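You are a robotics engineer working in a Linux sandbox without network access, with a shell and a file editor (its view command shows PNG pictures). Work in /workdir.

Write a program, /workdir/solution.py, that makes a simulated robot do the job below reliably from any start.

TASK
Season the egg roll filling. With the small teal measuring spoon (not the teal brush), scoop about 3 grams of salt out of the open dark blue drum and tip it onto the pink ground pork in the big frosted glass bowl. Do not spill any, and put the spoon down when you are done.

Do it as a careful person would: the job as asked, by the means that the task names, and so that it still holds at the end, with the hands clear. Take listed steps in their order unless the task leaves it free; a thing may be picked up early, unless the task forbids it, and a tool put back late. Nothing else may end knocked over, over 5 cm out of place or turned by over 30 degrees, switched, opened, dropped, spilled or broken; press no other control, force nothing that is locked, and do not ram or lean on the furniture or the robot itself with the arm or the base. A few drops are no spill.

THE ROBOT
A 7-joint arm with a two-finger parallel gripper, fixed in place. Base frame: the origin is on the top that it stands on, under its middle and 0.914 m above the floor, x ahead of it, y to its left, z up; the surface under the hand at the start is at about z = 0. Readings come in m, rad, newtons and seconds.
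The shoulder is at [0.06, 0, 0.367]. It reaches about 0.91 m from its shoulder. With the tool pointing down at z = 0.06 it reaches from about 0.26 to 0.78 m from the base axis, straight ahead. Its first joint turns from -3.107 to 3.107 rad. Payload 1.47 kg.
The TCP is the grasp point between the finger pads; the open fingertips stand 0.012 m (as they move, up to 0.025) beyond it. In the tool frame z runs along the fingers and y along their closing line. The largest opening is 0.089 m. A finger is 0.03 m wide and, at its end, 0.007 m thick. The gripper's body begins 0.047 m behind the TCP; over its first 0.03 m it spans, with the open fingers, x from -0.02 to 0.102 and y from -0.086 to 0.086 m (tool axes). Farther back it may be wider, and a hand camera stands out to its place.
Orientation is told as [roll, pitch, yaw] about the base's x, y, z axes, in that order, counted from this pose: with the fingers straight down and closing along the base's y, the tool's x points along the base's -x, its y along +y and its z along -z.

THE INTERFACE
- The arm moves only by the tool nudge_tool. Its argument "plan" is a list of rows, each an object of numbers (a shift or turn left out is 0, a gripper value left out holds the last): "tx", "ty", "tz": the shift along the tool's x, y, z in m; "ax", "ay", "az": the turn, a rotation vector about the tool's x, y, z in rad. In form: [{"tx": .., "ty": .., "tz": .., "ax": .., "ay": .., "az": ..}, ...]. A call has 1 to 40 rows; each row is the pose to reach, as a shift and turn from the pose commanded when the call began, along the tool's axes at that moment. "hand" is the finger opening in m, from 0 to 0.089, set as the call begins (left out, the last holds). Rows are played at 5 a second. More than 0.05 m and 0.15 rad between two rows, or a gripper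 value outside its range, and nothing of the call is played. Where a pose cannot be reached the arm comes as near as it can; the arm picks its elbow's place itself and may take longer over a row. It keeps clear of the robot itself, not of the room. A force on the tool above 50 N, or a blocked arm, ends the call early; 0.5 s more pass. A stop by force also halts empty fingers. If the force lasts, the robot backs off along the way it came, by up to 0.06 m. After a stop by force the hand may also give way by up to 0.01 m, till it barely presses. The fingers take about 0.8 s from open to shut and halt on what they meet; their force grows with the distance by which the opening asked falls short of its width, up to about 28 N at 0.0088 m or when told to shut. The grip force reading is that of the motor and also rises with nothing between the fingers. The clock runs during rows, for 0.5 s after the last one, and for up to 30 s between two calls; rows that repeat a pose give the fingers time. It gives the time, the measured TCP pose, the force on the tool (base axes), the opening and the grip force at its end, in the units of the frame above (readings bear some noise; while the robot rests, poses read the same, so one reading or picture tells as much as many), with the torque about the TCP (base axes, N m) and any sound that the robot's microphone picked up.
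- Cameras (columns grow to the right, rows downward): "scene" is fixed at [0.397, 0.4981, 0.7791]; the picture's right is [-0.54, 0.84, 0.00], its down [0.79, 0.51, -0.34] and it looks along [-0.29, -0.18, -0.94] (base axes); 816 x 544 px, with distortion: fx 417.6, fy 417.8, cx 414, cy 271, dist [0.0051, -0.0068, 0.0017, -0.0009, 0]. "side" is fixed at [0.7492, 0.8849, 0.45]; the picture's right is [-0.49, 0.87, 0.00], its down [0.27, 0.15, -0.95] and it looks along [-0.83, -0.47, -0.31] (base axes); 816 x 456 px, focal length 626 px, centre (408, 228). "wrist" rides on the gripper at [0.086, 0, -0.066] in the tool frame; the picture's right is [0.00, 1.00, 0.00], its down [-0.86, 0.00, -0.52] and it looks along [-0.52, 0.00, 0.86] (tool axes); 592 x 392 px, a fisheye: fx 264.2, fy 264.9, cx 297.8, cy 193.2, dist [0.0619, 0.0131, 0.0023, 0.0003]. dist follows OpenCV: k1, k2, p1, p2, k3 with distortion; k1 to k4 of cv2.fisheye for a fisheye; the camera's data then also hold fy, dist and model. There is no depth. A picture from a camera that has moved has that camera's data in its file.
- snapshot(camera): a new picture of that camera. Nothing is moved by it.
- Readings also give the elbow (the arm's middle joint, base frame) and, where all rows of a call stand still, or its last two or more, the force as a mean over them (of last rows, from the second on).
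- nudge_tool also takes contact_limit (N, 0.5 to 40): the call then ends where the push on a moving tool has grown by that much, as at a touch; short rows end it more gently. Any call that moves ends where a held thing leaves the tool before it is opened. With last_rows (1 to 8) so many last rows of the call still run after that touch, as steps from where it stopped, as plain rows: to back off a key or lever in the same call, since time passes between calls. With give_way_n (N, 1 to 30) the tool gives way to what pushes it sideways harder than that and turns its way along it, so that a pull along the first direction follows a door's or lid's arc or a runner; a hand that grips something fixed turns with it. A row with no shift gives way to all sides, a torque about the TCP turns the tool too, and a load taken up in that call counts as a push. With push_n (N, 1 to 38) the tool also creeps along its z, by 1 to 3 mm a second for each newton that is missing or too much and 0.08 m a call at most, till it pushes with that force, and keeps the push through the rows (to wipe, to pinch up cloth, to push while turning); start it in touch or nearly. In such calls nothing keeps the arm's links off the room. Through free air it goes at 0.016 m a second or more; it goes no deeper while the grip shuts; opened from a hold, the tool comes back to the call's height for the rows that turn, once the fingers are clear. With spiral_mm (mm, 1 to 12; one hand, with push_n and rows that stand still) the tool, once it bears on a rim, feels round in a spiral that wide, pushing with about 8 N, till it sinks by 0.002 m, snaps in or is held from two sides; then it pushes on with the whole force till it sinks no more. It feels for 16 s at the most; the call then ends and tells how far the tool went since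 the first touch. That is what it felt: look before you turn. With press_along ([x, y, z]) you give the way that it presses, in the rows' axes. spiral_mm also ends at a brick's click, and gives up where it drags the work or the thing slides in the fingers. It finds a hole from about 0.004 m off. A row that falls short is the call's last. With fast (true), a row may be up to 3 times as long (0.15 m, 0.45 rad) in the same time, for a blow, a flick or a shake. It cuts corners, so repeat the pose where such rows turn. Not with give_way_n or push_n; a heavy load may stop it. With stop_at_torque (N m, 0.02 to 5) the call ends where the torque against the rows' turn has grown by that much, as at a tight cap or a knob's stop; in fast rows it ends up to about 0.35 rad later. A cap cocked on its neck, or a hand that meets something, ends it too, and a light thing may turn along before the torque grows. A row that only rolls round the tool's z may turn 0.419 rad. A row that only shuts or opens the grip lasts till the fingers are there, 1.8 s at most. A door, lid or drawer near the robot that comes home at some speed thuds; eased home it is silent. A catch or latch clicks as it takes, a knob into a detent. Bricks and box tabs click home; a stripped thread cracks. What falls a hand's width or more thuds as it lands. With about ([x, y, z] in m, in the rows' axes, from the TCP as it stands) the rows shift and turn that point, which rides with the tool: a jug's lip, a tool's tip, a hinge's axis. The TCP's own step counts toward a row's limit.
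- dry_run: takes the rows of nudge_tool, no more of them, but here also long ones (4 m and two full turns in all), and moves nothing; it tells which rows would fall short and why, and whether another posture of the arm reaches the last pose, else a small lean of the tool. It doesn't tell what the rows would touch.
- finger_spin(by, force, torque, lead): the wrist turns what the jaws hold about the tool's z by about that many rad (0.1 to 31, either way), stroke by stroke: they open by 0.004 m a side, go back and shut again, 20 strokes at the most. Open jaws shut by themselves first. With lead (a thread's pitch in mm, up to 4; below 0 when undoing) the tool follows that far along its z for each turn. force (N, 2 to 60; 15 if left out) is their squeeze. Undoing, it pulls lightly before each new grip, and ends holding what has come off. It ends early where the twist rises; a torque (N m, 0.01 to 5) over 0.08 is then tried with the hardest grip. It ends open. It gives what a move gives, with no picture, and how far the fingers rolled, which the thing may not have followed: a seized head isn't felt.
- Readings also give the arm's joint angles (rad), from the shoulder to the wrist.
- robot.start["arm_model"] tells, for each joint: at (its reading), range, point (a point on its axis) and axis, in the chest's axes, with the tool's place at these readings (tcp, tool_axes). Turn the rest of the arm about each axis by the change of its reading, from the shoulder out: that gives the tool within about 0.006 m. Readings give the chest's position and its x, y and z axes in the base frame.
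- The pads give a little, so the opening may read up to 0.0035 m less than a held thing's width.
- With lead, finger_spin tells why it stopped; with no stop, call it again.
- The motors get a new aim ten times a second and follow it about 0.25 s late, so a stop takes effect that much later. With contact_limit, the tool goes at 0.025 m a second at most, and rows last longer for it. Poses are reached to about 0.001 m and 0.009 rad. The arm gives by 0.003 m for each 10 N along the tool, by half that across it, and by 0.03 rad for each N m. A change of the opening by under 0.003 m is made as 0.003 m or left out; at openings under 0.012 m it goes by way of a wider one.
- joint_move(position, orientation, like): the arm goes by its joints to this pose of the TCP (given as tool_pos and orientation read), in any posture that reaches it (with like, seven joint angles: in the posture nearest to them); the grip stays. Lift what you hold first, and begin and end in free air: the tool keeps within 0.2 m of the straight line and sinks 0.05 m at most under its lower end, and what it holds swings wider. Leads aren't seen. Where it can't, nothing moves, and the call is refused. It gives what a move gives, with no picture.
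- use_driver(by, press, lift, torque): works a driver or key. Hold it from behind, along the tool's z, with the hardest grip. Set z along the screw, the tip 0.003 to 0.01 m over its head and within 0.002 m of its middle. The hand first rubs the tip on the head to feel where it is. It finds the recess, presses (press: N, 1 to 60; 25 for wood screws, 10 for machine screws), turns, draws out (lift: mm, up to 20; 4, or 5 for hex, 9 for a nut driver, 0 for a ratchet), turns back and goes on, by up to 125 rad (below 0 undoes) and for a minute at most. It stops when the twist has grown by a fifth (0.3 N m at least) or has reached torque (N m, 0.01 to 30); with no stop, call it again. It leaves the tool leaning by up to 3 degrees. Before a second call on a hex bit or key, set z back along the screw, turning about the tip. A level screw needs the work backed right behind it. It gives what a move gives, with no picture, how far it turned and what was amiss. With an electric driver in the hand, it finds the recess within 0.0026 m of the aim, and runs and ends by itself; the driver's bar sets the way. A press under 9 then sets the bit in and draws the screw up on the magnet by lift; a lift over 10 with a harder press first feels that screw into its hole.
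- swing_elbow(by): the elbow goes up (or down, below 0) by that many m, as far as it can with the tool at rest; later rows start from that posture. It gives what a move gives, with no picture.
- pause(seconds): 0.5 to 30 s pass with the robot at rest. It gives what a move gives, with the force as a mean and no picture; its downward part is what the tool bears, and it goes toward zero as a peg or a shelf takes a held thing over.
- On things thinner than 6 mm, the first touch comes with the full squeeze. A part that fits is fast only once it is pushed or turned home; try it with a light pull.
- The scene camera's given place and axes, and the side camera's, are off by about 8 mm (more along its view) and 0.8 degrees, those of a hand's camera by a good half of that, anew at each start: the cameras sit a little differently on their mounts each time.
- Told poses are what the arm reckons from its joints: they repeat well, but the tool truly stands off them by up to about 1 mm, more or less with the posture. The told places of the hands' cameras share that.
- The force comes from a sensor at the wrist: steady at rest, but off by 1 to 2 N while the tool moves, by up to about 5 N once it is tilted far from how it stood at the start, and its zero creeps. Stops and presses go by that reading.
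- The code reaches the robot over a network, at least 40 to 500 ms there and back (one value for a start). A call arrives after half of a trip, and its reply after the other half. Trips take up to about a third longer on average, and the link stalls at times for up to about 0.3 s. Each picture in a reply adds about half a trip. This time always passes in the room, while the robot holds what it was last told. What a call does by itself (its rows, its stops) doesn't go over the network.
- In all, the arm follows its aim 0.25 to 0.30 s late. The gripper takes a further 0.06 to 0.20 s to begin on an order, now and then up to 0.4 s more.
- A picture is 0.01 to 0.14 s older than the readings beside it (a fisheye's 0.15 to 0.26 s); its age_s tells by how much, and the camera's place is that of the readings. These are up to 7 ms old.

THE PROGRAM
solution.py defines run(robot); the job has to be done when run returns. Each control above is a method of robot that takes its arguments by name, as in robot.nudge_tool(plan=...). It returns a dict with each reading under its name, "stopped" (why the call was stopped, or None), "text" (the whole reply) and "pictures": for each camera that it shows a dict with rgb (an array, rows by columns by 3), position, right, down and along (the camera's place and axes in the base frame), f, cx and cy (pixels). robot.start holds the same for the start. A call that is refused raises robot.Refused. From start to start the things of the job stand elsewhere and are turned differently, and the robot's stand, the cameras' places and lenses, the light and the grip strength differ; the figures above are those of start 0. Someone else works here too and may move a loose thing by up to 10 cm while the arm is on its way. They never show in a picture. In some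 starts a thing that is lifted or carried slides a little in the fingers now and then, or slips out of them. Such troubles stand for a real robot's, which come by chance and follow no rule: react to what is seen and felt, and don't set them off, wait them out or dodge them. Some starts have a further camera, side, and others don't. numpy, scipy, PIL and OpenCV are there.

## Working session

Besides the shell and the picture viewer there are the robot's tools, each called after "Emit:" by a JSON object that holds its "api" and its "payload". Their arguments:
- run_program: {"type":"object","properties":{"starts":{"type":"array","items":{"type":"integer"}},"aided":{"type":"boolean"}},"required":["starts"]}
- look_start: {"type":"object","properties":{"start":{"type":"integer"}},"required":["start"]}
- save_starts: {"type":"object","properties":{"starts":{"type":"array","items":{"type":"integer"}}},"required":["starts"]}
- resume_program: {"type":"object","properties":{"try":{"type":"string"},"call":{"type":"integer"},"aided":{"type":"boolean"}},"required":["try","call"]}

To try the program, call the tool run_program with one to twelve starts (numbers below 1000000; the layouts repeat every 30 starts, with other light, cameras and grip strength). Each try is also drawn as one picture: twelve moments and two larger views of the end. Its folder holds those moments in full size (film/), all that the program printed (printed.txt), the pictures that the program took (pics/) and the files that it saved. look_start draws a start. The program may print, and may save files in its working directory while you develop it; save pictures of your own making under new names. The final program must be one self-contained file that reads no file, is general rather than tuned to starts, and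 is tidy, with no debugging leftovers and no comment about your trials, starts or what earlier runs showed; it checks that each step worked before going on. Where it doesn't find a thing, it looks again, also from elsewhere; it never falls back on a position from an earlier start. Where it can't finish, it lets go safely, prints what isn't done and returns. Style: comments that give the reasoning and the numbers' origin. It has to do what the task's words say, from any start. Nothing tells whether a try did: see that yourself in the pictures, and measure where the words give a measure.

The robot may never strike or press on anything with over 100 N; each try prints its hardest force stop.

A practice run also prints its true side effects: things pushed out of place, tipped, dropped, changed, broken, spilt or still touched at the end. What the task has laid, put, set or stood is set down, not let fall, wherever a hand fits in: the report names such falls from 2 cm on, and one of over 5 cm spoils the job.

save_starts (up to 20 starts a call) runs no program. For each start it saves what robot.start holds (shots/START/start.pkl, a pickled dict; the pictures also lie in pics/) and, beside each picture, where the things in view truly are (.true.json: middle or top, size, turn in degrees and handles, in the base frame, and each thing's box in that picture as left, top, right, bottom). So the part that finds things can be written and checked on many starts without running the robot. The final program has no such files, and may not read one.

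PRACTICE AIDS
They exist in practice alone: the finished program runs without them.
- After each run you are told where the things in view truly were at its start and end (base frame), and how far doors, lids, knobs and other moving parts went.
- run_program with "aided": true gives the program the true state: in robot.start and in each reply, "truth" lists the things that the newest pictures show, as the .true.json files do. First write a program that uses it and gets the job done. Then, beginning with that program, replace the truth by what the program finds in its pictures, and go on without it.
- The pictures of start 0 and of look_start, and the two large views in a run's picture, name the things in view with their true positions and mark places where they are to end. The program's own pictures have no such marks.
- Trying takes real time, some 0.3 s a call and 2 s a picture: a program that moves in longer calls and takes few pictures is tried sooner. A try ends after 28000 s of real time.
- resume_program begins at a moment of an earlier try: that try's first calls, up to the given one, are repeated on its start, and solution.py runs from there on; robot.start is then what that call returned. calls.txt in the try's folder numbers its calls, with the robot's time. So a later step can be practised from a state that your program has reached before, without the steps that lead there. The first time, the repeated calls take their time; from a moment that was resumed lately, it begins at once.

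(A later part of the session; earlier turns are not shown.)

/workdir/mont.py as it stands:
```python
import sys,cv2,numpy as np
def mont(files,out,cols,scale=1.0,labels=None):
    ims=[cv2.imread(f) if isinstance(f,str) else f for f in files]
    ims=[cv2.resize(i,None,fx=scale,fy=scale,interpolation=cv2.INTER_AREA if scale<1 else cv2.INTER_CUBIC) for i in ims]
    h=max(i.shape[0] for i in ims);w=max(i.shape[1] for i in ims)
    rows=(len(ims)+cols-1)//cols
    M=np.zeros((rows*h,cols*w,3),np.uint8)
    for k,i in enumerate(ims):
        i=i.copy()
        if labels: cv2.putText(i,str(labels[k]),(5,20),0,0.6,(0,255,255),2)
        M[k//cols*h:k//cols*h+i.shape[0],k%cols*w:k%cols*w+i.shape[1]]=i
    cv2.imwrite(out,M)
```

View /workdir/v/a.png

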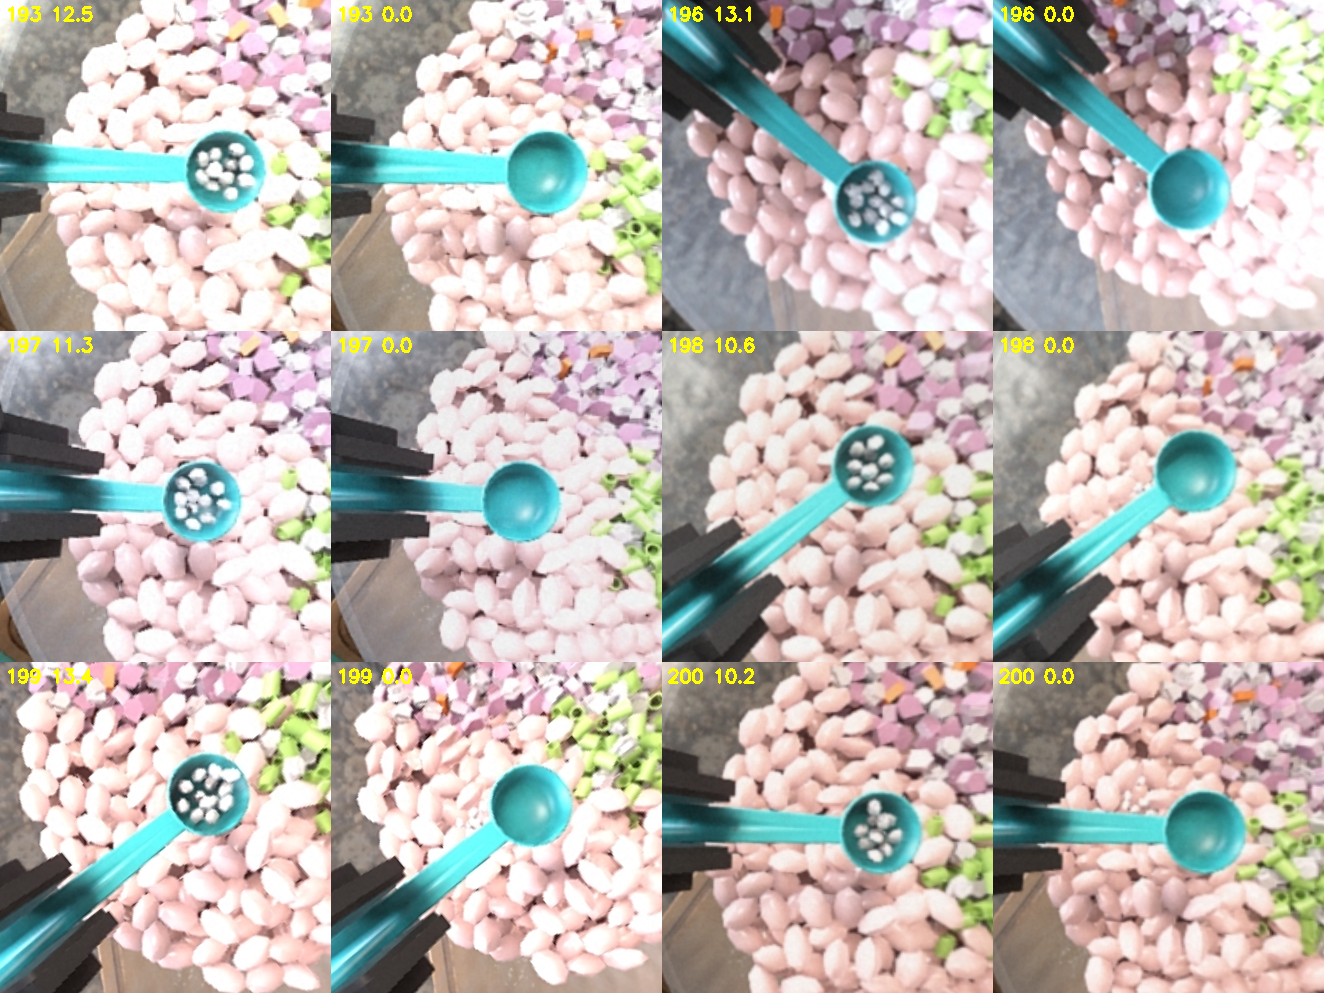

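View /workdir/v/b.png

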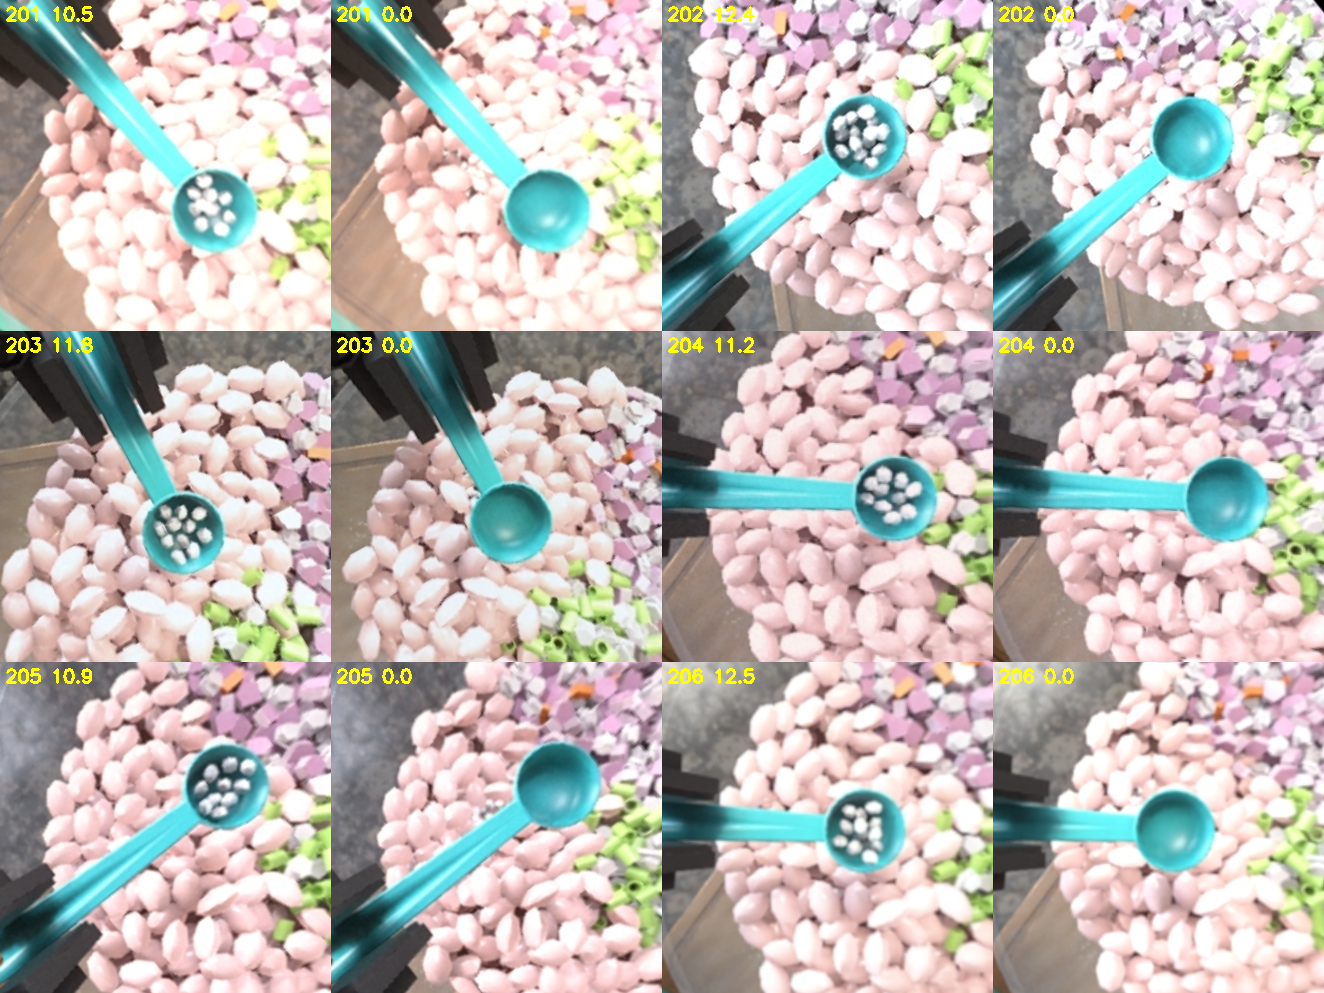

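View /workdir/runs/059_start196/film.png

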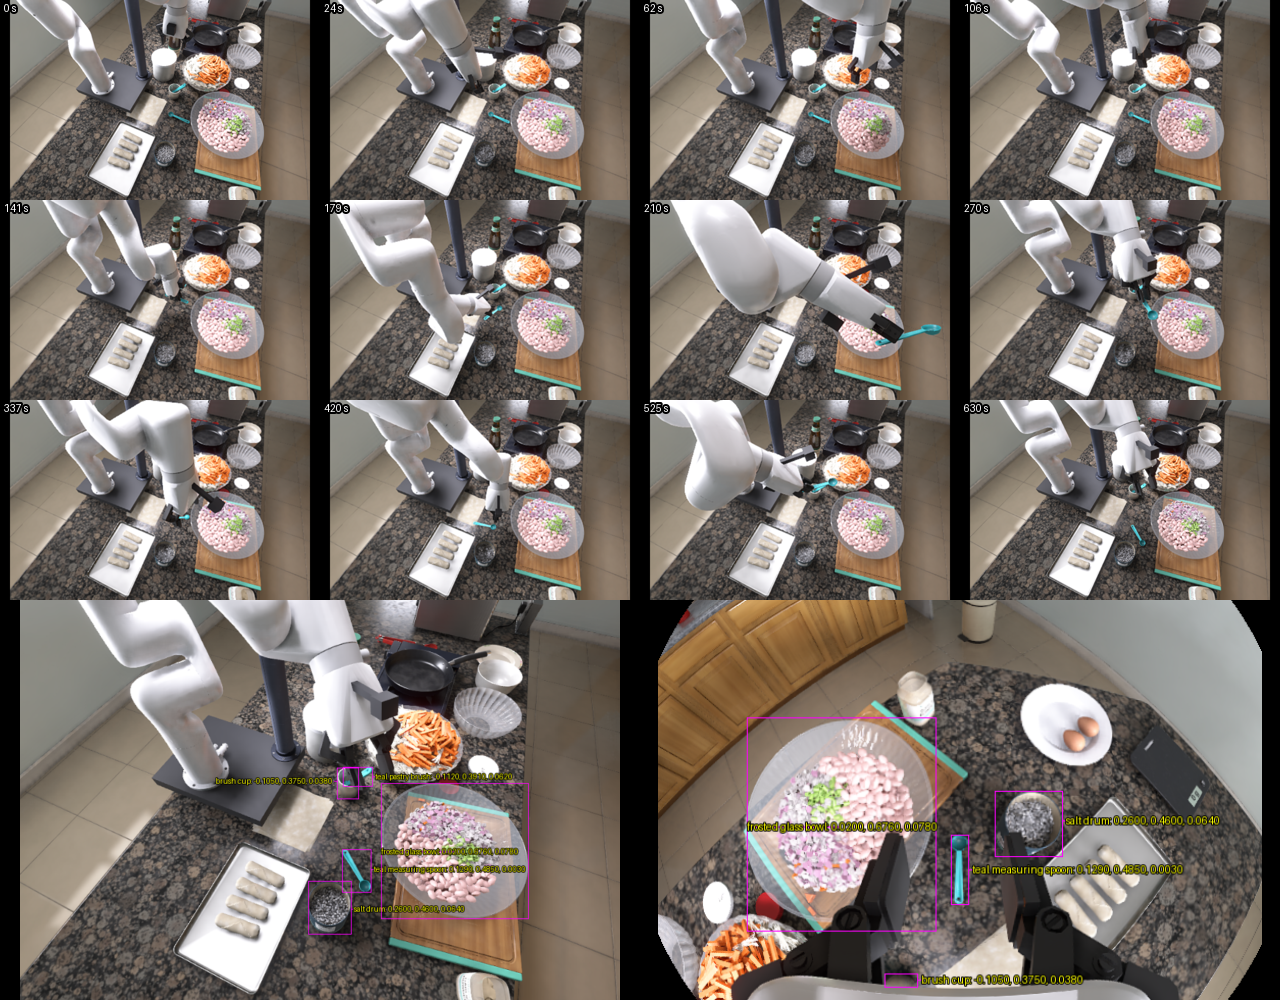

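Emit:
{"api": "run_program", "payload": {"starts": [207,208,210,211,212,213,214,215,216,217,218,219], "aided": false}}

```text
start 207: the program ran to its end; ended at 281 s after 113 calls; force stops 0; side effects: none; picture: runs/060_start207/film.png
truly, at the start (base frame, m): teal measuring spoon middle [0.055, 0.495, 0.003], turned -21.0 degrees; salt drum middle [0.26, 0.46, 0.064], turned 0.0 degrees; frosted glass bowl middle [0.02, 0.676, 0.078], turned 0.0 degrees; teal pastry brush middle [-0.112, 0.391, 0.062], turned 109.0 degrees; cornstarch lid middle [-0.245, 0.247, 0.148], turned 0.0 degrees; brush cup middle [-0.105, 0.375, 0.038], turned 0.0 degrees; big fluted bowl middle [-0.297, 0.511, 0.054], turned 0.0 degrees; carrot piece middle [-0.149, 0.597, 0.02], turned 100.0 degrees; carrot piece middle [-0.136, 0.624, 0.023], turned 20.0 degrees; oyster sauce cap middle [-0.426, 0.25, 0.29], turned 112.0 degrees; garlic powder lid middle [-0.24, 0.665, 0.008], turned 0.0 degrees; cornstarch canister middle [-0.245, 0.247, 0.076], turned 0.0 degrees; oyster sauce bottle middle [-0.426, 0.25, 0.147], turned 112.0 degrees; egg roll wrapper middle [0.041, 0.26, 0.005], its own corners [[-0.057, 0.177, 0.003], [0.12, 0.161, 0.005], [0.136, 0.339, 0.005], [-0.041, 0.355, 0.004]], 100% lying open; egg roll wrapper middle [0.038, 0.258, 0.003], its own corners [[-0.056, 0.172, 0.002], [0.121, 0.162, 0.002], [0.132, 0.34, 0.003], [-0.046, 0.35, 0.002]], 100% lying open; cutting board middle [0.028, 0.734, 0.008], turned 8.0 degrees
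truly, at the end (base frame, m): teal measuring spoon middle [0.287, 0.54, 0.003], turned -11.0 degrees; salt drum middle [0.26, 0.46, 0.064], turned 0.0 degrees; frosted glass bowl middle [0.02, 0.676, 0.078], turned 0.0 degrees; egg middle [0.502, 0.527, 0.025], turned -11.0 degrees; egg middle [0.561, 0.529, 0.025], turned -43.0 degrees; white plate middle [0.535, 0.568, 0.012], turned 0.0 degrees
About 3.2 g of salt are on the pork, and the spoon is put down.

start 208: the program ran to its end; ended at 465 s after 201 calls; force stops 0; side effects: none; picture: runs/060_start208/film.png
truly, at the start (base frame, m): teal measuring spoon middle [0.299, 0.36, 0.003], turned -159.0 degrees; salt drum middle [0.474, 0.177, 0.064], turned -45.0 degrees; frosted glass bowl middle [0.457, 0.499, 0.078], turned -45.0 degrees; teal pastry brush middle [0.162, 0.391, 0.062], turned 64.0 degrees; cornstarch lid middle [-0.034, 0.383, 0.148], turned -45.0 degrees; big fluted bowl middle [0.116, 0.607, 0.054], turned -45.0 degrees; brush cup middle [0.155, 0.375, 0.038], turned -45.0 degrees; oyster sauce cap middle [-0.16, 0.513, 0.29], turned 67.0 degrees; carrot piece middle [0.281, 0.563, 0.02], turned 55.0 degrees; carrot piece middle [0.31, 0.573, 0.023], turned -25.0 degrees; cornstarch canister middle [-0.034, 0.383, 0.076], turned -45.0 degrees; garlic powder lid middle [0.265, 0.675, 0.008], turned -45.0 degrees; oyster sauce bottle middle [-0.16, 0.513, 0.147], turned 67.0 degrees
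truly, at the end (base frame, m): teal measuring spoon middle [0.306, 0.362, 0.003], turned -92.0 degrees; salt drum middle [0.474, 0.177, 0.064], turned -45.0 degrees; frosted glass bowl middle [0.457, 0.499, 0.078], turned -45.0 degrees; teal pastry brush middle [0.162, 0.391, 0.062], turned 64.0 degrees; cornstarch lid middle [-0.034, 0.383, 0.148], turned -45.0 degrees; brush cup middle [0.155, 0.375, 0.038], turned -45.0 degrees; egg roll wrapper middle [0.177, 0.19, 0.005], its own corners [[0.049, 0.201, 0.003], [0.163, 0.065, 0.005], [0.301, 0.179, 0.005], [0.186, 0.315, 0.004]], 100% lying open; egg roll wrapper middle [0.175, 0.185, 0.004], its own corners [[0.048, 0.176, 0.004], [0.182, 0.059, 0.004], [0.3, 0.193, 0.004], [0.165, 0.31, 0.004]], 100% lying open; egg roll wrapper middle [0.179, 0.187, 0.002], its own corners [[0.051, 0.182, 0.002], [0.181, 0.061, 0.001], [0.303, 0.191, 0.002], [0.173, 0.312, 0.002]], 100% lying open
truly, parts that move: gas can cover turns from 0 (shut) to 100 (open) degrees: -0 at the start, -0 to -0 on the way, -0 at the end; gas stove knob turns from 0 (shut) to 165 (open) degrees: 0 at the start, 0 to 0 on the way, 0 at the end
About 2.7 g of salt are on the pork, and the spoon is put down.

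start 210: the program ran to its end; ended at 357 s after 151 calls; force stops 0; side effects: none; picture: runs/060_start210/film.png
truly, at the start (base frame, m): teal measuring spoon middle [0.027, 0.458, 0.003], turned 39.0 degrees; salt drum middle [0.26, 0.46, 0.064], turned 0.0 degrees; frosted glass bowl middle [0.02, 0.676, 0.078], turned 0.0 degrees; teal pastry brush middle [-0.112, 0.391, 0.062], turned 109.0 degrees; brush cup middle [-0.105, 0.375, 0.038], turned 0.0 degrees; cutting board middle [0.028, 0.734, 0.008], turned 8.0 degrees; carrot piece middle [-0.136, 0.624, 0.023], turned 20.0 degrees; egg roll wrapper middle [0.041, 0.26, 0.005], its own corners [[-0.057, 0.177, 0.003], [0.12, 0.161, 0.005], [0.136, 0.339, 0.005], [-0.041, 0.355, 0.004]], 100% lying open; carrot piece middle [-0.149, 0.597, 0.02], turned 100.0 degrees; egg roll wrapper middle [0.044, 0.259, 0.002], its own corners [[-0.043, 0.165, 0.002], [0.135, 0.171, 0.001], [0.13, 0.349, 0.002], [-0.048, 0.343, 0.002]], 100% lying open; egg roll wrapper middle [0.038, 0.258, 0.003], its own corners [[-0.056, 0.172, 0.002], [0.121, 0.162, 0.002], [0.132, 0.34, 0.003], [-0.046, 0.35, 0.002]], 100% lying open; egg roll wrapper middle [0.043, 0.255, 0.004], its own corners [[-0.04, 0.158, 0.004], [0.137, 0.17, 0.004], [0.126, 0.348, 0.004], [-0.052, 0.336, 0.004]], 100% lying open; egg roll wrapper middle [0.041, 0.257, 0.001], its own corners [[-0.051, 0.168, 0.001], [0.128, 0.164, 0.001], [0.132, 0.343, 0.001], [-0.047, 0.346, 0.001]], 100% lying open; egg roll middle [0.237, 0.27, 0.018], turned 87.0 degrees; egg roll middle [0.282, 0.27, 0.018], turned 90.0 degrees; egg roll middle [0.327, 0.27, 0.018], turned 93.0 degrees
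truly, at the end (base frame, m): teal measuring spoon middle [0.314, 0.541, 0.003], turned -12.0 degrees; salt drum middle [0.26, 0.46, 0.064], turned 0.0 degrees; frosted glass bowl middle [0.02, 0.676, 0.078], turned 0.0 degrees; egg middle [0.502, 0.527, 0.025], turned -11.0 degrees; egg middle [0.561, 0.529, 0.025], turned -43.0 degrees; white plate middle [0.535, 0.568, 0.012], turned 0.0 degrees
About 2.9 g of salt are on the pork, and the spoon is put down.

start 211: the program ran to its end; ended at 255 s after 118 calls; force stops 0; side effects: none; picture: runs/060_start211/film.png
truly, at the start (base frame, m): teal measuring spoon middle [-0.002, 0.443, 0.003], turned -112.0 degrees; salt drum middle [0.26, 0.46, 0.064], turned 0.0 degrees; frosted glass bowl middle [0.02, 0.676, 0.078], turned 0.0 degrees; egg roll middle [0.372, 0.27, 0.018], turned 96.0 degrees; egg roll middle [0.327, 0.27, 0.018], turned 93.0 degrees; egg roll middle [0.282, 0.27, 0.018], turned 90.0 degrees; steel tray middle [0.33, 0.27, 0.009], turned 0.0 degrees; egg roll middle [0.237, 0.27, 0.018], turned 87.0 degrees; egg middle [0.502, 0.527, 0.025], turned -11.0 degrees; egg middle [0.561, 0.529, 0.025], turned -43.0 degrees; kitchen scale middle [0.67, 0.3, 0.009], turned 0.0 degrees; white plate middle [0.535, 0.568, 0.012], turned 0.0 degrees; egg roll wrapper middle [0.043, 0.255, 0.004], its own corners [[-0.04, 0.158, 0.004], [0.137, 0.17, 0.004], [0.126, 0.348, 0.004], [-0.052, 0.336, 0.004]], 100% lying open; egg roll wrapper middle [0.044, 0.259, 0.002], its own corners [[-0.043, 0.165, 0.002], [0.135, 0.171, 0.001], [0.13, 0.349, 0.002], [-0.048, 0.343, 0.002]], 100% lying open; egg roll wrapper middle [0.041, 0.26, 0.005], its own corners [[-0.057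, 0.177, 0.003], [0.12, 0.161, 0.005], [0.136, 0.339, 0.005], [-0.041, 0.355, 0.004]], 100% lying open
truly, at the end (base frame, m): teal measuring spoon middle [0.137, 0.513, 0.003], turned -131.0 degrees; salt drum middle [0.26, 0.46, 0.064], turned 0.0 degrees; frosted glass bowl middle [0.02, 0.676, 0.078], turned 0.0 degrees; teal pastry brush middle [-0.112, 0.391, 0.062], turned 109.0 degrees; brush cup middle [-0.105, 0.375, 0.038], turned 0.0 degrees; egg roll middle [0.237, 0.27, 0.018], turned 87.0 degrees; egg roll wrapper middle [0.041, 0.26, 0.005], its own corners [[-0.057, 0.177, 0.003], [0.12, 0.161, 0.005], [0.136, 0.339, 0.005], [-0.041, 0.355, 0.004]], 100% lying open; egg roll wrapper middle [0.043, 0.255, 0.004], its own corners [[-0.04, 0.158, 0.004], [0.137, 0.17, 0.004], [0.126, 0.348, 0.004], [-0.052, 0.336, 0.004]], 100% lying open; egg roll wrapper middle [0.044, 0.259, 0.002], its own corners [[-0.043, 0.165, 0.002], [0.135, 0.171, 0.001], [0.13, 0.349, 0.002], [-0.048, 0.343, 0.002]], 100% lying open; egg roll wrapper middle [0.038, 0.258, 0.003], its own corners [[-0.056, 0.172, 0.002], [0.121, 0.162, 0.002], [0.132, 0.34, 0.003], [-0.046, 0.35, 0.002]], 100% lying open; egg roll wrapper middle [0.041, 0.257, 0.001], its own corners [[-0.051, 0.168, 0.001], [0.128, 0.164, 0.001], [0.132, 0.343, 0.001], [-0.047, 0.346, 0.001]], 100% lying open
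About 2.8 g of salt are on the pork, and the spoon is put down.

start 212: the program ran to its end; ended at 618 s after 261 calls; force stops 0; side effects: none; picture: runs/060_start212/film.png
truly, at the start (base frame, m): teal measuring spoon middle [0.019, 0.431, 0.003], turned 125.0 degrees; salt drum middle [0.26, 0.46, 0.064], turned 0.0 degrees; frosted glass bowl middle [0.02, 0.676, 0.078], turned 0.0 degrees; teal pastry brush middle [-0.112, 0.391, 0.062], turned 109.0 degrees; brush cup middle [-0.105, 0.375, 0.038], turned 0.0 degrees; egg roll wrapper middle [0.041, 0.26, 0.005], its own corners [[-0.057, 0.177, 0.003], [0.12, 0.161, 0.005], [0.136, 0.339, 0.005], [-0.041, 0.355, 0.004]], 100% lying open; egg roll wrapper middle [0.038, 0.258, 0.003], its own corners [[-0.056, 0.172, 0.002], [0.121, 0.162, 0.002], [0.132, 0.34, 0.003], [-0.046, 0.35, 0.002]], 100% lying open; egg roll wrapper middle [0.043, 0.255, 0.004], its own corners [[-0.04, 0.158, 0.004], [0.137, 0.17, 0.004], [0.126, 0.348, 0.004], [-0.052, 0.336, 0.004]], 100% lying open; egg roll wrapper middle [0.044, 0.259, 0.002], its own corners [[-0.043, 0.165, 0.002], [0.135, 0.171, 0.001], [0.13, 0.349, 0.002], [-0.048, 0.343, 0.002]], 100% lying open; egg roll wrapper middle [0.041, 0.257, 0.001], its own corners [[-0.051, 0.168, 0.001], [0.128, 0.164, 0.001], [0.132, 0.343, 0.001], [-0.047, 0.346, 0.001]], 100% lying open; egg roll middle [0.237, 0.27, 0.018], turned 87.0 degrees; cornstarch lid middle [-0.245, 0.247, 0.148], turned 0.0 degrees; carrot piece middle [-0.149, 0.597, 0.02], turned 100.0 degrees; carrot piece middle [-0.136, 0.624, 0.023], turned 20.0 degrees; egg roll middle [0.282, 0.27, 0.018], turned 90.0 degrees; egg roll middle [0.327, 0.27, 0.018], turned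 93.0 degrees
truly, at the end (base frame, m): teal measuring spoon middle [0.075, 0.475, 0.003], turned -51.0 degrees; salt drum middle [0.26, 0.46, 0.064], turned 0.0 degrees; frosted glass bowl middle [0.02, 0.676, 0.078], turned 0.0 degrees; teal pastry brush middle [-0.112, 0.391, 0.062], turned 109.0 degrees; egg roll wrapper middle [0.041, 0.26, 0.005], its own corners [[-0.057, 0.177, 0.003], [0.12, 0.161, 0.005], [0.136, 0.339, 0.005], [-0.041, 0.355, 0.004]], 100% lying open; brush cup middle [-0.105, 0.375, 0.038], turned 0.0 degrees; egg roll wrapper middle [0.043, 0.255, 0.004], its own corners [[-0.04, 0.158, 0.004], [0.137, 0.17, 0.004], [0.126, 0.348, 0.004], [-0.052, 0.336, 0.004]], 100% lying open; egg roll wrapper middle [0.044, 0.259, 0.002], its own corners [[-0.043, 0.165, 0.002], [0.135, 0.171, 0.001], [0.13, 0.349, 0.002], [-0.048, 0.343, 0.002]], 100% lying open; egg roll wrapper middle [0.038, 0.258, 0.003], its own corners [[-0.056, 0.172, 0.002], [0.121, 0.162, 0.002], [0.132, 0.34, 0.003], [-0.046, 0.35, 0.002]], 100% lying open; egg roll middle [0.237, 0.27, 0.018], turned 87.0 degrees; egg roll wrapper middle [0.041, 0.257, 0.001], its own corners [[-0.051, 0.168, 0.001], [0.128, 0.164, 0.001], [0.132, 0.343, 0.001], [-0.047, 0.346, 0.001]], 100% lying open
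truly, parts that move: kitchen scale tare button slides from 0 (shut) to 2 (open) mm: -0 at the start, -0 to -0 on the way, -0 at the end
Mishap: the spoon slipped out of the fingers.
Mishap: the spoon slipped out of the fingers.
About 2.9 g of salt are on the pork, and the spoon is put down.

start 213: the program ran to its end; ended at 273 s after 128 calls; force stops 0; side effects: none; picture: runs/060_start213/film.png
truly, at the start (base frame, m): teal measuring spoon middle [0.263, 0.403, 0.003], turned -151.0 degrees; salt drum middle [0.438, 0.212, 0.064], turned -45.0 degrees; frosted glass bowl middle [0.421, 0.535, 0.078], turned -45.0 degrees; egg roll middle [0.32, 0.063, 0.018], turned 45.0 degrees; egg roll middle [0.288, 0.094, 0.018], turned 42.0 degrees; egg roll middle [0.351, 0.031, 0.018], turned 48.0 degrees; egg roll middle [0.383, -0.001, 0.018], turned 51.0 degrees; steel tray middle [0.354, 0.028, 0.009], turned -45.0 degrees; egg middle [0.656, 0.089, 0.025], turned -56.0 degrees; egg middle [0.7, 0.048, 0.025], turned -88.0 degrees; white plate middle [0.709, 0.094, 0.012], turned -45.0 degrees; egg roll wrapper middle [0.141, 0.226, 0.005], its own corners [[0.014, 0.236, 0.003], [0.128, 0.1, 0.005], [0.266, 0.214, 0.005], [0.151, 0.351, 0.004]], 100% lying open; egg roll wrapper middle [0.143, 0.222, 0.002], its own corners [[0.016, 0.218, 0.002], [0.146, 0.096, 0.001], [0.268, 0.226, 0.002], [0.138, 0.348, 0.002]], 100% lying open; egg roll wrapper middle [0.14, 0.22, 0.004], its own corners [[0.013, 0.211, 0.004], [0.147, 0.094, 0.004], [0.264, 0.228, 0.004], [0.13, 0.345, 0.004]], 100% lying open; egg roll wrapper middle [0.139, 0.226, 0.003], its own corners [[0.011, 0.232, 0.002], [0.13, 0.1, 0.002], [0.263, 0.218, 0.003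], [0.144, 0.351, 0.002]], 100% lying open; egg roll wrapper middle [0.14, 0.223, 0.001], its own corners [[0.012, 0.225, 0.001], [0.136, 0.097, 0.001], [0.265, 0.22, 0.001], [0.141, 0.348, 0.001]], 100% lying open
truly, at the end (base frame, m): teal measuring spoon middle [0.48, 0.292, 0.003], turned -28.0 degrees; salt drum middle [0.438, 0.212, 0.064], turned -45.0 degrees; frosted glass bowl middle [0.421, 0.535, 0.078], turned -45.0 degrees; garlic powder jar middle [0.707, 0.446, 0.056], turned -30.0 degrees; egg middle [0.656, 0.089, 0.025], turned -56.0 degrees
About 2.9 g of salt are on the pork, and the spoon is put down.

start 214: the program ran to its end; ended at 363 s after 167 calls; force stops 0; side effects: none; picture: runs/060_start214/film.png
truly, at the start (base frame, m): teal measuring spoon middle [0.32, 0.285, 0.003], turned -20.0 degrees; salt drum middle [0.474, 0.177, 0.064], turned -45.0 degrees; frosted glass bowl middle [0.457, 0.499, 0.078], turned -45.0 degrees; teal pastry brush middle [0.162, 0.391, 0.062], turned 64.0 degrees; egg roll middle [0.323, 0.059, 0.018], turned 42.0 degrees; brush cup middle [0.155, 0.375, 0.038], turned -45.0 degrees; egg roll middle [0.355, 0.027, 0.018], turned 45.0 degrees; egg roll wrapper middle [0.177, 0.19, 0.005], its own corners [[0.049, 0.201, 0.003], [0.163, 0.065, 0.005], [0.301, 0.179, 0.005], [0.186, 0.315, 0.004]], 100% lying open; egg roll wrapper middle [0.179, 0.187, 0.002], its own corners [[0.051, 0.182, 0.002], [0.181, 0.061, 0.001], [0.303, 0.191, 0.002], [0.173, 0.312, 0.002]], 100% lying open; egg roll wrapper middle [0.175, 0.185, 0.004], its own corners [[0.048, 0.176, 0.004], [0.182, 0.059, 0.004], [0.3, 0.193, 0.004], [0.165, 0.31, 0.004]], 100% lying open; egg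 roll wrapper middle [0.174, 0.19, 0.003], its own corners [[0.046, 0.197, 0.002], [0.165, 0.064, 0.002], [0.298, 0.183, 0.003], [0.179, 0.316, 0.002]], 100% lying open; egg roll middle [0.387, -0.005, 0.018], turned 48.0 degrees; onion piece middle [0.386, 0.559, 0.022], turned -15.0 degrees; steel tray middle [0.389, -0.007, 0.009], turned -45.0 degrees
truly, at the end (base frame, m): teal measuring spoon middle [0.35, 0.276, 0.003], turned -93.0 degrees; salt drum middle [0.474, 0.177, 0.064], turned -45.0 degrees; frosted glass bowl middle [0.457, 0.499, 0.078], turned -45.0 degrees; teal pastry brush middle [0.162, 0.391, 0.062], turned 64.0 degrees; egg roll middle [0.323, 0.059, 0.018], turned 42.0 degrees; brush cup middle [0.155, 0.375, 0.038], turned -45.0 degrees; egg roll wrapper middle [0.177, 0.19, 0.005], its own corners [[0.049, 0.201, 0.003], [0.163, 0.065, 0.005], [0.301, 0.179, 0.005], [0.186, 0.315, 0.004]], 100% lying open; egg roll wrapper middle [0.175, 0.185, 0.004], its own corners [[0.048, 0.176, 0.004], [0.182, 0.059, 0.004], [0.3, 0.193, 0.004], [0.165, 0.31, 0.004]], 100% lying open; egg roll wrapper middle [0.179, 0.187, 0.002], its own corners [[0.051, 0.182, 0.002], [0.181, 0.061, 0.001], [0.303, 0.191, 0.002], [0.173, 0.312, 0.002]], 100% lying open; egg roll wrapper middle [0.174, 0.19, 0.003], its own corners [[0.046, 0.197, 0.002], [0.165, 0.064, 0.002], [0.298, 0.183, 0.003], [0.179, 0.316, 0.002]], 100% lying open
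Mishap: the spoon slipped out of the fingers.
About 3.2 g of salt are on the pork, and the spoon is put down.

start 215: the program ran to its end; ended at 406 s after 173 calls; force stops 0; side effects: none; picture: runs/060_start215/film.png
truly, at the start (base frame, m): teal measuring spoon middle [0.002, 0.496, 0.003], turned -24.0 degrees; salt drum middle [0.26, 0.46, 0.064], turned 0.0 degrees; frosted glass bowl middle [0.02, 0.676, 0.078], turned 0.0 degrees; egg roll middle [0.372, 0.27, 0.018], turned 96.0 degrees; egg roll middle [0.327, 0.27, 0.018], turned 93.0 degrees; steel tray middle [0.33, 0.27, 0.009], turned 0.0 degrees; egg roll middle [0.282, 0.27, 0.018], turned 90.0 degrees; egg roll middle [0.237, 0.27, 0.018], turned 87.0 degrees; egg middle [0.502, 0.527, 0.025], turned -11.0 degrees; egg middle [0.561, 0.529, 0.025], turned -43.0 degrees; kitchen scale middle [0.67, 0.3, 0.009], turned 0.0 degrees; white plate middle [0.535, 0.568, 0.012], turned 0.0 degrees
truly, at the end (base frame, m): teal measuring spoon middle [0.116, 0.424, 0.003], turned -52.0 degrees; salt drum middle [0.26, 0.46, 0.064], turned 0.0 degrees; frosted glass bowl middle [0.02, 0.676, 0.078], turned 0.0 degrees; teal pastry brush middle [-0.112, 0.391, 0.062], turned 109.0 degrees; egg roll middle [0.237, 0.27, 0.018], turned 87.0 degrees; egg roll wrapper middle [0.041, 0.26, 0.005], its own corners [[-0.057, 0.177, 0.003], [0.12, 0.161, 0.005], [0.136, 0.339, 0.005], [-0.041, 0.355, 0.004]], 100% lying open; egg roll middle [0.282, 0.27, 0.018], turned 90.0 degrees; egg roll wrapper middle [0.043, 0.255, 0.004], its own corners [[-0.04, 0.158, 0.004], [0.137, 0.17, 0.004], [0.126, 0.348, 0.004], [-0.052, 0.336, 0.004]], 100% lying open; egg roll wrapper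 middle [0.044, 0.259, 0.002], its own corners [[-0.043, 0.165, 0.002], [0.135, 0.171, 0.001], [0.13, 0.349, 0.002], [-0.048, 0.343, 0.002]], 100% lying open; brush cup middle [-0.105, 0.375, 0.038], turned 0.0 degrees
About 2.5 g of salt are on the pork, and the spoon is put down.

start 216: the program ran to its end; ended at 821 s after 388 calls; force stops 0; side effects: none; picture: runs/060_start216/film.png
truly, at the start (base frame, m): teal measuring spoon middle [0.39, 0.327, 0.003], turned -33.0 degrees; salt drum middle [0.474, 0.177, 0.064], turned -45.0 degrees; frosted glass bowl middle [0.457, 0.499, 0.078], turned -45.0 degrees; teal pastry brush middle [0.162, 0.391, 0.062], turned 64.0 degrees; cutting board middle [0.503, 0.535, 0.008], turned -36.0 degrees; brush cup middle [0.155, 0.375, 0.038], turned -45.0 degrees; carrot piece middle [0.31, 0.573, 0.023], turned -25.0 degrees
truly, at the end (base frame, m): teal measuring spoon middle [0.308, 0.299, 0.003], turned -94.0 degrees; salt drum middle [0.474, 0.177, 0.064], turned -45.0 degrees; frosted glass bowl middle [0.457, 0.499, 0.078], turned -45.0 degrees; teal pastry brush middle [0.162, 0.391, 0.062], turned 64.0 degrees; brush cup middle [0.155, 0.375, 0.038], turned -45.0 degrees; egg roll wrapper middle [0.177, 0.19, 0.005], its own corners [[0.049, 0.201, 0.003], [0.163, 0.065, 0.005], [0.301, 0.179, 0.005], [0.186, 0.315, 0.004]], 100% lying open; egg roll wrapper middle [0.175, 0.185, 0.004], its own corners [[0.048, 0.176, 0.004], [0.182, 0.059, 0.004], [0.3, 0.193, 0.004], [0.165, 0.31, 0.004]], 100% lying open; egg roll wrapper middle [0.179, 0.187, 0.002], its own corners [[0.051, 0.182, 0.002], [0.181, 0.061, 0.001], [0.303, 0.191, 0.002], [0.173, 0.312, 0.002]],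 100% lying open; cornstarch lid middle [-0.034, 0.383, 0.148], turned -45.0 degrees
truly, parts that move: kitchen scale tare button slides from 0 (shut) to 2 (open) mm: -0 at the start, -0 to -0 on the way, -0 at the end
Mishap: the spoon slipped out of the fingers.
Mishap: the spoon slipped out of the fingers.
Mishap: the spoon slipped out of the fingers with salt in it.
About 2.5 g of salt are on the pork, and the spoon is put down.

start 217: the program ran to its end; ended at 470 s after 202 calls; force stops 0; side effects: none; picture: runs/060_start217/film.png
truly, at the start (base frame, m): teal measuring spoon middle [0.086, 0.462, 0.003], turned 125.0 degrees; salt drum middle [0.26, 0.46, 0.064], turned 0.0 degrees; frosted glass bowl middle [0.02, 0.676, 0.078], turned 0.0 degrees; teal pastry brush middle [-0.112, 0.391, 0.062], turned 109.0 degrees; brush cup middle [-0.105, 0.375, 0.038], turned 0.0 degrees; cornstarch lid middle [-0.245, 0.247, 0.148], turned 0.0 degrees; big fluted bowl middle [-0.297, 0.511, 0.054], turned 0.0 degrees; carrot piece middle [-0.136, 0.624, 0.023], turned 20.0 degrees; cornstarch canister middle [-0.245, 0.247, 0.076], turned 0.0 degrees; garlic powder lid middle [-0.24, 0.665, 0.008], turned 0.0 degrees; oyster sauce cap middle [-0.426, 0.25, 0.29], turned 112.0 degrees; egg roll wrapper middle [0.041, 0.26, 0.005], its own corners [[-0.057, 0.177, 0.003], [0.12, 0.161, 0.005], [0.136, 0.339, 0.005], [-0.041, 0.355, 0.004]], 100% lying open; egg roll wrapper middle [0.038, 0.258, 0.003], its own corners [[-0.056, 0.172, 0.002], [0.121, 0.162, 0.002], [0.132, 0.34, 0.003], [-0.046, 0.35, 0.002]], 100% lying open; egg roll wrapper middle [0.044, 0.259, 0.002], its own corners [[-0.043, 0.165, 0.002], [0.135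, 0.171, 0.001], [0.13, 0.349, 0.002], [-0.048, 0.343, 0.002]], 100% lying open; egg roll wrapper middle [0.043, 0.255, 0.004], its own corners [[-0.04, 0.158, 0.004], [0.137, 0.17, 0.004], [0.126, 0.348, 0.004], [-0.052, 0.336, 0.004]], 100% lying open; cutting board middle [0.028, 0.734, 0.008], turned 8.0 degrees
truly, at the end (base frame, m): teal measuring spoon middle [0.082, 0.478, 0.003], turned -50.0 degrees; salt drum middle [0.26, 0.46, 0.064], turned 0.0 degrees; frosted glass bowl middle [0.02, 0.676, 0.078], turned 0.0 degrees; teal pastry brush middle [-0.112, 0.391, 0.062], turned 109.0 degrees; brush cup middle [-0.105, 0.375, 0.038], turned 0.0 degrees; cornstarch lid middle [-0.245, 0.247, 0.148], turned 0.0 degrees; egg roll wrapper middle [0.041, 0.26, 0.005], its own corners [[-0.057, 0.177, 0.003], [0.12, 0.161, 0.005], [0.136, 0.339, 0.005], [-0.041, 0.355, 0.004]], 100% lying open; egg roll wrapper middle [0.043, 0.255, 0.004], its own corners [[-0.04, 0.158, 0.004], [0.137, 0.17, 0.004], [0.126, 0.348, 0.004], [-0.052, 0.336, 0.004]], 100% lying open; egg roll wrapper middle [0.038, 0.258, 0.003], its own corners [[-0.056, 0.172, 0.002], [0.121, 0.162, 0.002], [0.132, 0.34, 0.003], [-0.046, 0.35, 0.002]], 100% lying open; egg roll wrapper middle [0.044, 0.259, 0.002], its own corners [[-0.043, 0.165, 0.002], [0.135, 0.171, 0.001], [0.13, 0.349, 0.002], [-0.048, 0.343, 0.002]], 100% lying open
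Mishap: the spoon slipped out of the fingers.
Mishap: the spoon slipped out of the fingers.
About 3.1 g of salt are on the pork, and the spoon is put down.

start 218: the program ran to its end; ended at 428 s after 206 calls; force stops 0; side effects: none; picture: runs/060_start218/film.png
truly, at the start (base frame, m): teal measuring spoon middle [0.068, 0.462, 0.003], turned -141.0 degrees; salt drum middle [0.26, 0.46, 0.064], turned 0.0 degrees; frosted glass bowl middle [0.02, 0.676, 0.078], turned 0.0 degrees; egg roll middle [0.282, 0.27, 0.018], turned 90.0 degrees; egg roll middle [0.237, 0.27, 0.018], turned 87.0 degrees; egg roll middle [0.327, 0.27, 0.018], turned 93.0 degrees; egg roll middle [0.372, 0.27, 0.018], turned 96.0 degrees; steel tray middle [0.33, 0.27, 0.009], turned 0.0 degrees; egg roll wrapper middle [0.041, 0.26, 0.005], its own corners [[-0.057, 0.177, 0.003], [0.12, 0.161, 0.005], [0.136, 0.339, 0.005], [-0.041, 0.355, 0.004]], 100% lying open; egg roll wrapper middle [0.043, 0.255, 0.004], its own corners [[-0.04, 0.158, 0.004], [0.137, 0.17, 0.004], [0.126, 0.348, 0.004], [-0.052, 0.336, 0.004]], 100% lying open; egg roll wrapper middle [0.044, 0.259, 0.002], its own corners [[-0.043, 0.165, 0.002], [0.135, 0.171, 0.001], [0.13, 0.349, 0.002], [-0.048, 0.343, 0.002]], 100% lying open; egg roll wrapper middle [0.038, 0.258, 0.003], its own corners [[-0.056, 0.172, 0.002], [0.121, 0.162, 0.002], [0.132, 0.34, 0.003], [-0.046, 0.35, 0.002]], 100% lying open
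truly, at the end (base frame, m): teal measuring spoon middle [0.038, 0.481, 0.003], turned -52.0 degrees; salt drum middle [0.26, 0.46, 0.064], turned 0.0 degrees; frosted glass bowl middle [0.02, 0.676, 0.078], turned 0.0 degrees; teal pastry brush middle [-0.112, 0.391, 0.062], turned 109.0 degrees; brush cup middle [-0.105, 0.375, 0.038], turned 0.0 degrees; cornstarch lid middle [-0.245, 0.247, 0.148], turned 0.0 degrees; egg roll wrapper middle [0.041, 0.26, 0.005], its own corners [[-0.057, 0.177, 0.003], [0.12, 0.161, 0.005], [0.136, 0.339, 0.005], [-0.041, 0.355, 0.004]], 100% lying open; egg roll wrapper middle [0.043, 0.255, 0.004], its own corners [[-0.04, 0.158, 0.004], [0.137, 0.17, 0.004], [0.126, 0.348, 0.004], [-0.052, 0.336, 0.004]], 100% lying open; egg roll wrapper middle [0.044, 0.259, 0.002], its own corners [[-0.043, 0.165, 0.002], [0.135, 0.171, 0.001], [0.13, 0.349, 0.002], [-0.048, 0.343, 0.002]], 100% lying open
Mishap: the spoon slipped out of the fingers.
Mishap: the spoon slipped out of the fingers.
About 2.9 g of salt are on the pork, and the spoon is put down.

start 219: the program ran to its end; ended at 233 s after 111 calls; force stops 0; side effects: none; picture: runs/060_start219/film.png
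truly, at the start (base frame, m): teal measuring spoon middle [0.072, 0.42, 0.003], turned -136.0 degrees; salt drum middle [0.26, 0.46, 0.064], turned 0.0 degrees; frosted glass bowl middle [0.02, 0.676, 0.078], turned 0.0 degrees; teal pastry brush middle [-0.112, 0.391, 0.062], turned 109.0 degrees; egg roll middle [0.237, 0.27, 0.018], turned 87.0 degrees; brush cup middle [-0.105, 0.375, 0.038], turned 0.0 degrees; egg roll wrapper middle [0.041, 0.26, 0.005], its own corners [[-0.057, 0.177, 0.003], [0.12, 0.161, 0.005], [0.136, 0.339, 0.005], [-0.041, 0.355, 0.004]], 100% lying open; egg roll wrapper middle [0.044, 0.259, 0.002], its own corners [[-0.043, 0.165, 0.002], [0.135, 0.171, 0.001], [0.13, 0.349, 0.002], [-0.048, 0.343, 0.002]], 100% lying open; egg roll wrapper middle [0.043, 0.255, 0.004], its own corners [[-0.04, 0.158, 0.004], [0.137, 0.17, 0.004], [0.126, 0.348, 0.004], [-0.052, 0.336, 0.004]], 100% lying open; egg roll wrapper middle [0.038, 0.258, 0.003], its own corners [[-0.056, 0.172, 0.002], [0.121, 0.162, 0.002], [0.132, 0.34, 0.003], [-0.046, 0.35, 0.002]], 100% lying open; egg roll middle [0.282, 0.27, 0.018], turned 90.0 degrees; egg roll middle [0.327, 0.27, 0.018], turned 93.0 degrees; steel tray middle [0.33, 0.27, 0.009], turned 0.0 degrees; carrot piece middle [-0.136, 0.624, 0.023], turned 20.0 degrees; cutting board middle [0.028, 0.734, 0.008], turned 8.0 degrees; carrot piece middle [-0.149, 0.597, 0.02], turned 100.0 degrees
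truly, at the end (base frame, m): teal measuring spoon middle [0.162, 0.518, 0.003], turned -131.0 degrees; salt drum middle [0.26, 0.46, 0.064], turned 0.0 degrees; frosted glass bowl middle [0.02, 0.676, 0.078], turned 0.0 degrees; teal pastry brush middle [-0.112, 0.391, 0.062], turned 109.0 degrees; egg roll middle [0.237, 0.27, 0.018], turned 87.0 degrees; egg roll middle [0.282, 0.27, 0.018], turned 90.0 degrees
About 2.8 g of salt are on the pork, and the spoon is put down.
```

```bash
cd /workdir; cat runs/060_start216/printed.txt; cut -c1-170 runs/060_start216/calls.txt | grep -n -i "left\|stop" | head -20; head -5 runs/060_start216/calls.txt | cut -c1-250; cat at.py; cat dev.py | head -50
```

```text
Mishap: the spoon slipped out of the fingers.
Mishap: the spoon slipped out of the fingers.
Mishap: the spoon slipped out of the fingers with salt in it.
About 2.5 g of salt are on the pork, and the spoon is put down.
1 1.0 s nudge_tool
2 5.2 s joint_move
3 6.3 s pause
4 6.3 s snapshot
5 7.4 s nudge_tool
"""at.py RUN t1 t2 ... : wrist pictures taken at (just before) these robot times, cropped"""
import sys,glob,cv2,numpy as np
from mont import mont
run='runs/'+sys.argv[1];calls=[l.split() for l in open(run+'/calls.txt')]
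snaps=[(int(c[0]),float(c[1])) for c in calls if c[-1]=='snapshot'];F=sorted(glob.glob(run+'/pics/*_wrist.png'),key=lambda f:int(f.split('/')[-1].split('_')[0]))
F=F[-len(snaps):];ims=[];L=[]
for t in map(float,sys.argv[2:]):
    k=max(i for i,s in enumerate(snaps) if s[1]<=t+.6)
    ims.append(cv2.resize(cv2.imread(F[k])[60:340,150:450],None,fx=1.2,fy=1.2));L.append(f"t{snaps[k][1]:.0f} c{snaps[k][0]} {F[k].split('/')[-1][:3]}")
mont(ims,'v/a.png',4,1,L)
import glob,json,os,pickle,sys,time,cv2,numpy as np
from mont import mont
np.set_printoptions(precision=4,suppress=True,linewidth=160)
SRC=''.join(open(f).read() for f in sorted(glob.glob('/workdir/src/[a-z]_*.py')))
open('/workdir/built.py','w').write(SRC)
from built import *
def load(f):
    d=json.load(open(f[:-4]+'.json'));d['rgb']=cv2.imread(f)[...,::-1].copy();return d
def start_of(s): return pickle.load(open(f'/workdir/shots/{s%30}/start.pkl','rb'))
def truth_of(s):
    th={}
    for f in glob.glob(f'/workdir/shots/{s%30}/pics/*.true.json'):
        for t in json.load(open(f))['things']: th[t['name']]=t
    return th
def seat_of(s):
    st=start_of(s)
    class R: start=st
    return Arm(R).pose.inv()@View(st['pictures']['wrist']).told
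def wrist_views(run,gap=0.089):
    s=int(run.split('start')[-1]);seat=seat_of(s);out=[]
    for f in sorted(glob.glob(run+'/pics/*_wrist.png')):
        v=View(load(f));v.tool=v.told@seat.inv();v.name=os.path.basename(f)[:3]
        v.hide([v.tool.apply(p) for p in finger_parts(gap)+body_parts()[:1]]);out.append(v)
    return s,out
class Fake:
    def __init__(s,st): s.start=st
def replay(run,n=None,first=0):
    """job with the survey of a run rebuilt from its pictures"""
    f=f'/workdir/v/J{os.path.basename(run)}_{first}.pkl'
    s=int(run.split('start')[-1]);job=Job(Fake(start_of(s)))
    if os.path.exists(f): job.stations,job.mount=pickle.load(open(f,'rb'))
    else:
        calls=[l.split() for l in open(run+'/calls.txt')];names=[c[-1] for c in calls];pat='joint_move pause snapshot nudge_tool pause snapshot nudge_tool pause snapshot'.split()
        at=[i for i in range(first,len(names)) if names[i:i+9]==pat]
        at=[a for k,a in enumerate(at) if a-at[0]<=13*k][:n]
        V=wrist_views(run)[1][1:]
        for a in at:
            job.stations.append([V[names[:a+j].count('snapshot')] for j in (2,5,8)])
        job.mount=align([v for st in job.stations for v in st],job.mount,True)
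        pickle.dump((job.stations,job.mount),open(f,'wb'))
    job.spoon=find_spoon([v for st in job.stations[:3] for v in st]);job.find_things();job.salt=job.room.salt_level(job.drum);job.room.take_out(job.spoon);job.settle();return job
def hmap(z):
    im=cv2.applyColorMap(np.clip(np.maximum(z+0.005,0)**0.6*600,0,255).astype(np.uint8),cv2.COLORMAP_TURBO);im[z==-1]=0;return im
def brief(pl,n=2): return [(round(float(p.merit),2),round(float(p.task.cost),2),np.round(p.task.note,2).tolist() if isinstance(p.task.note,tuple) else None) for p in pl[:n]]
```

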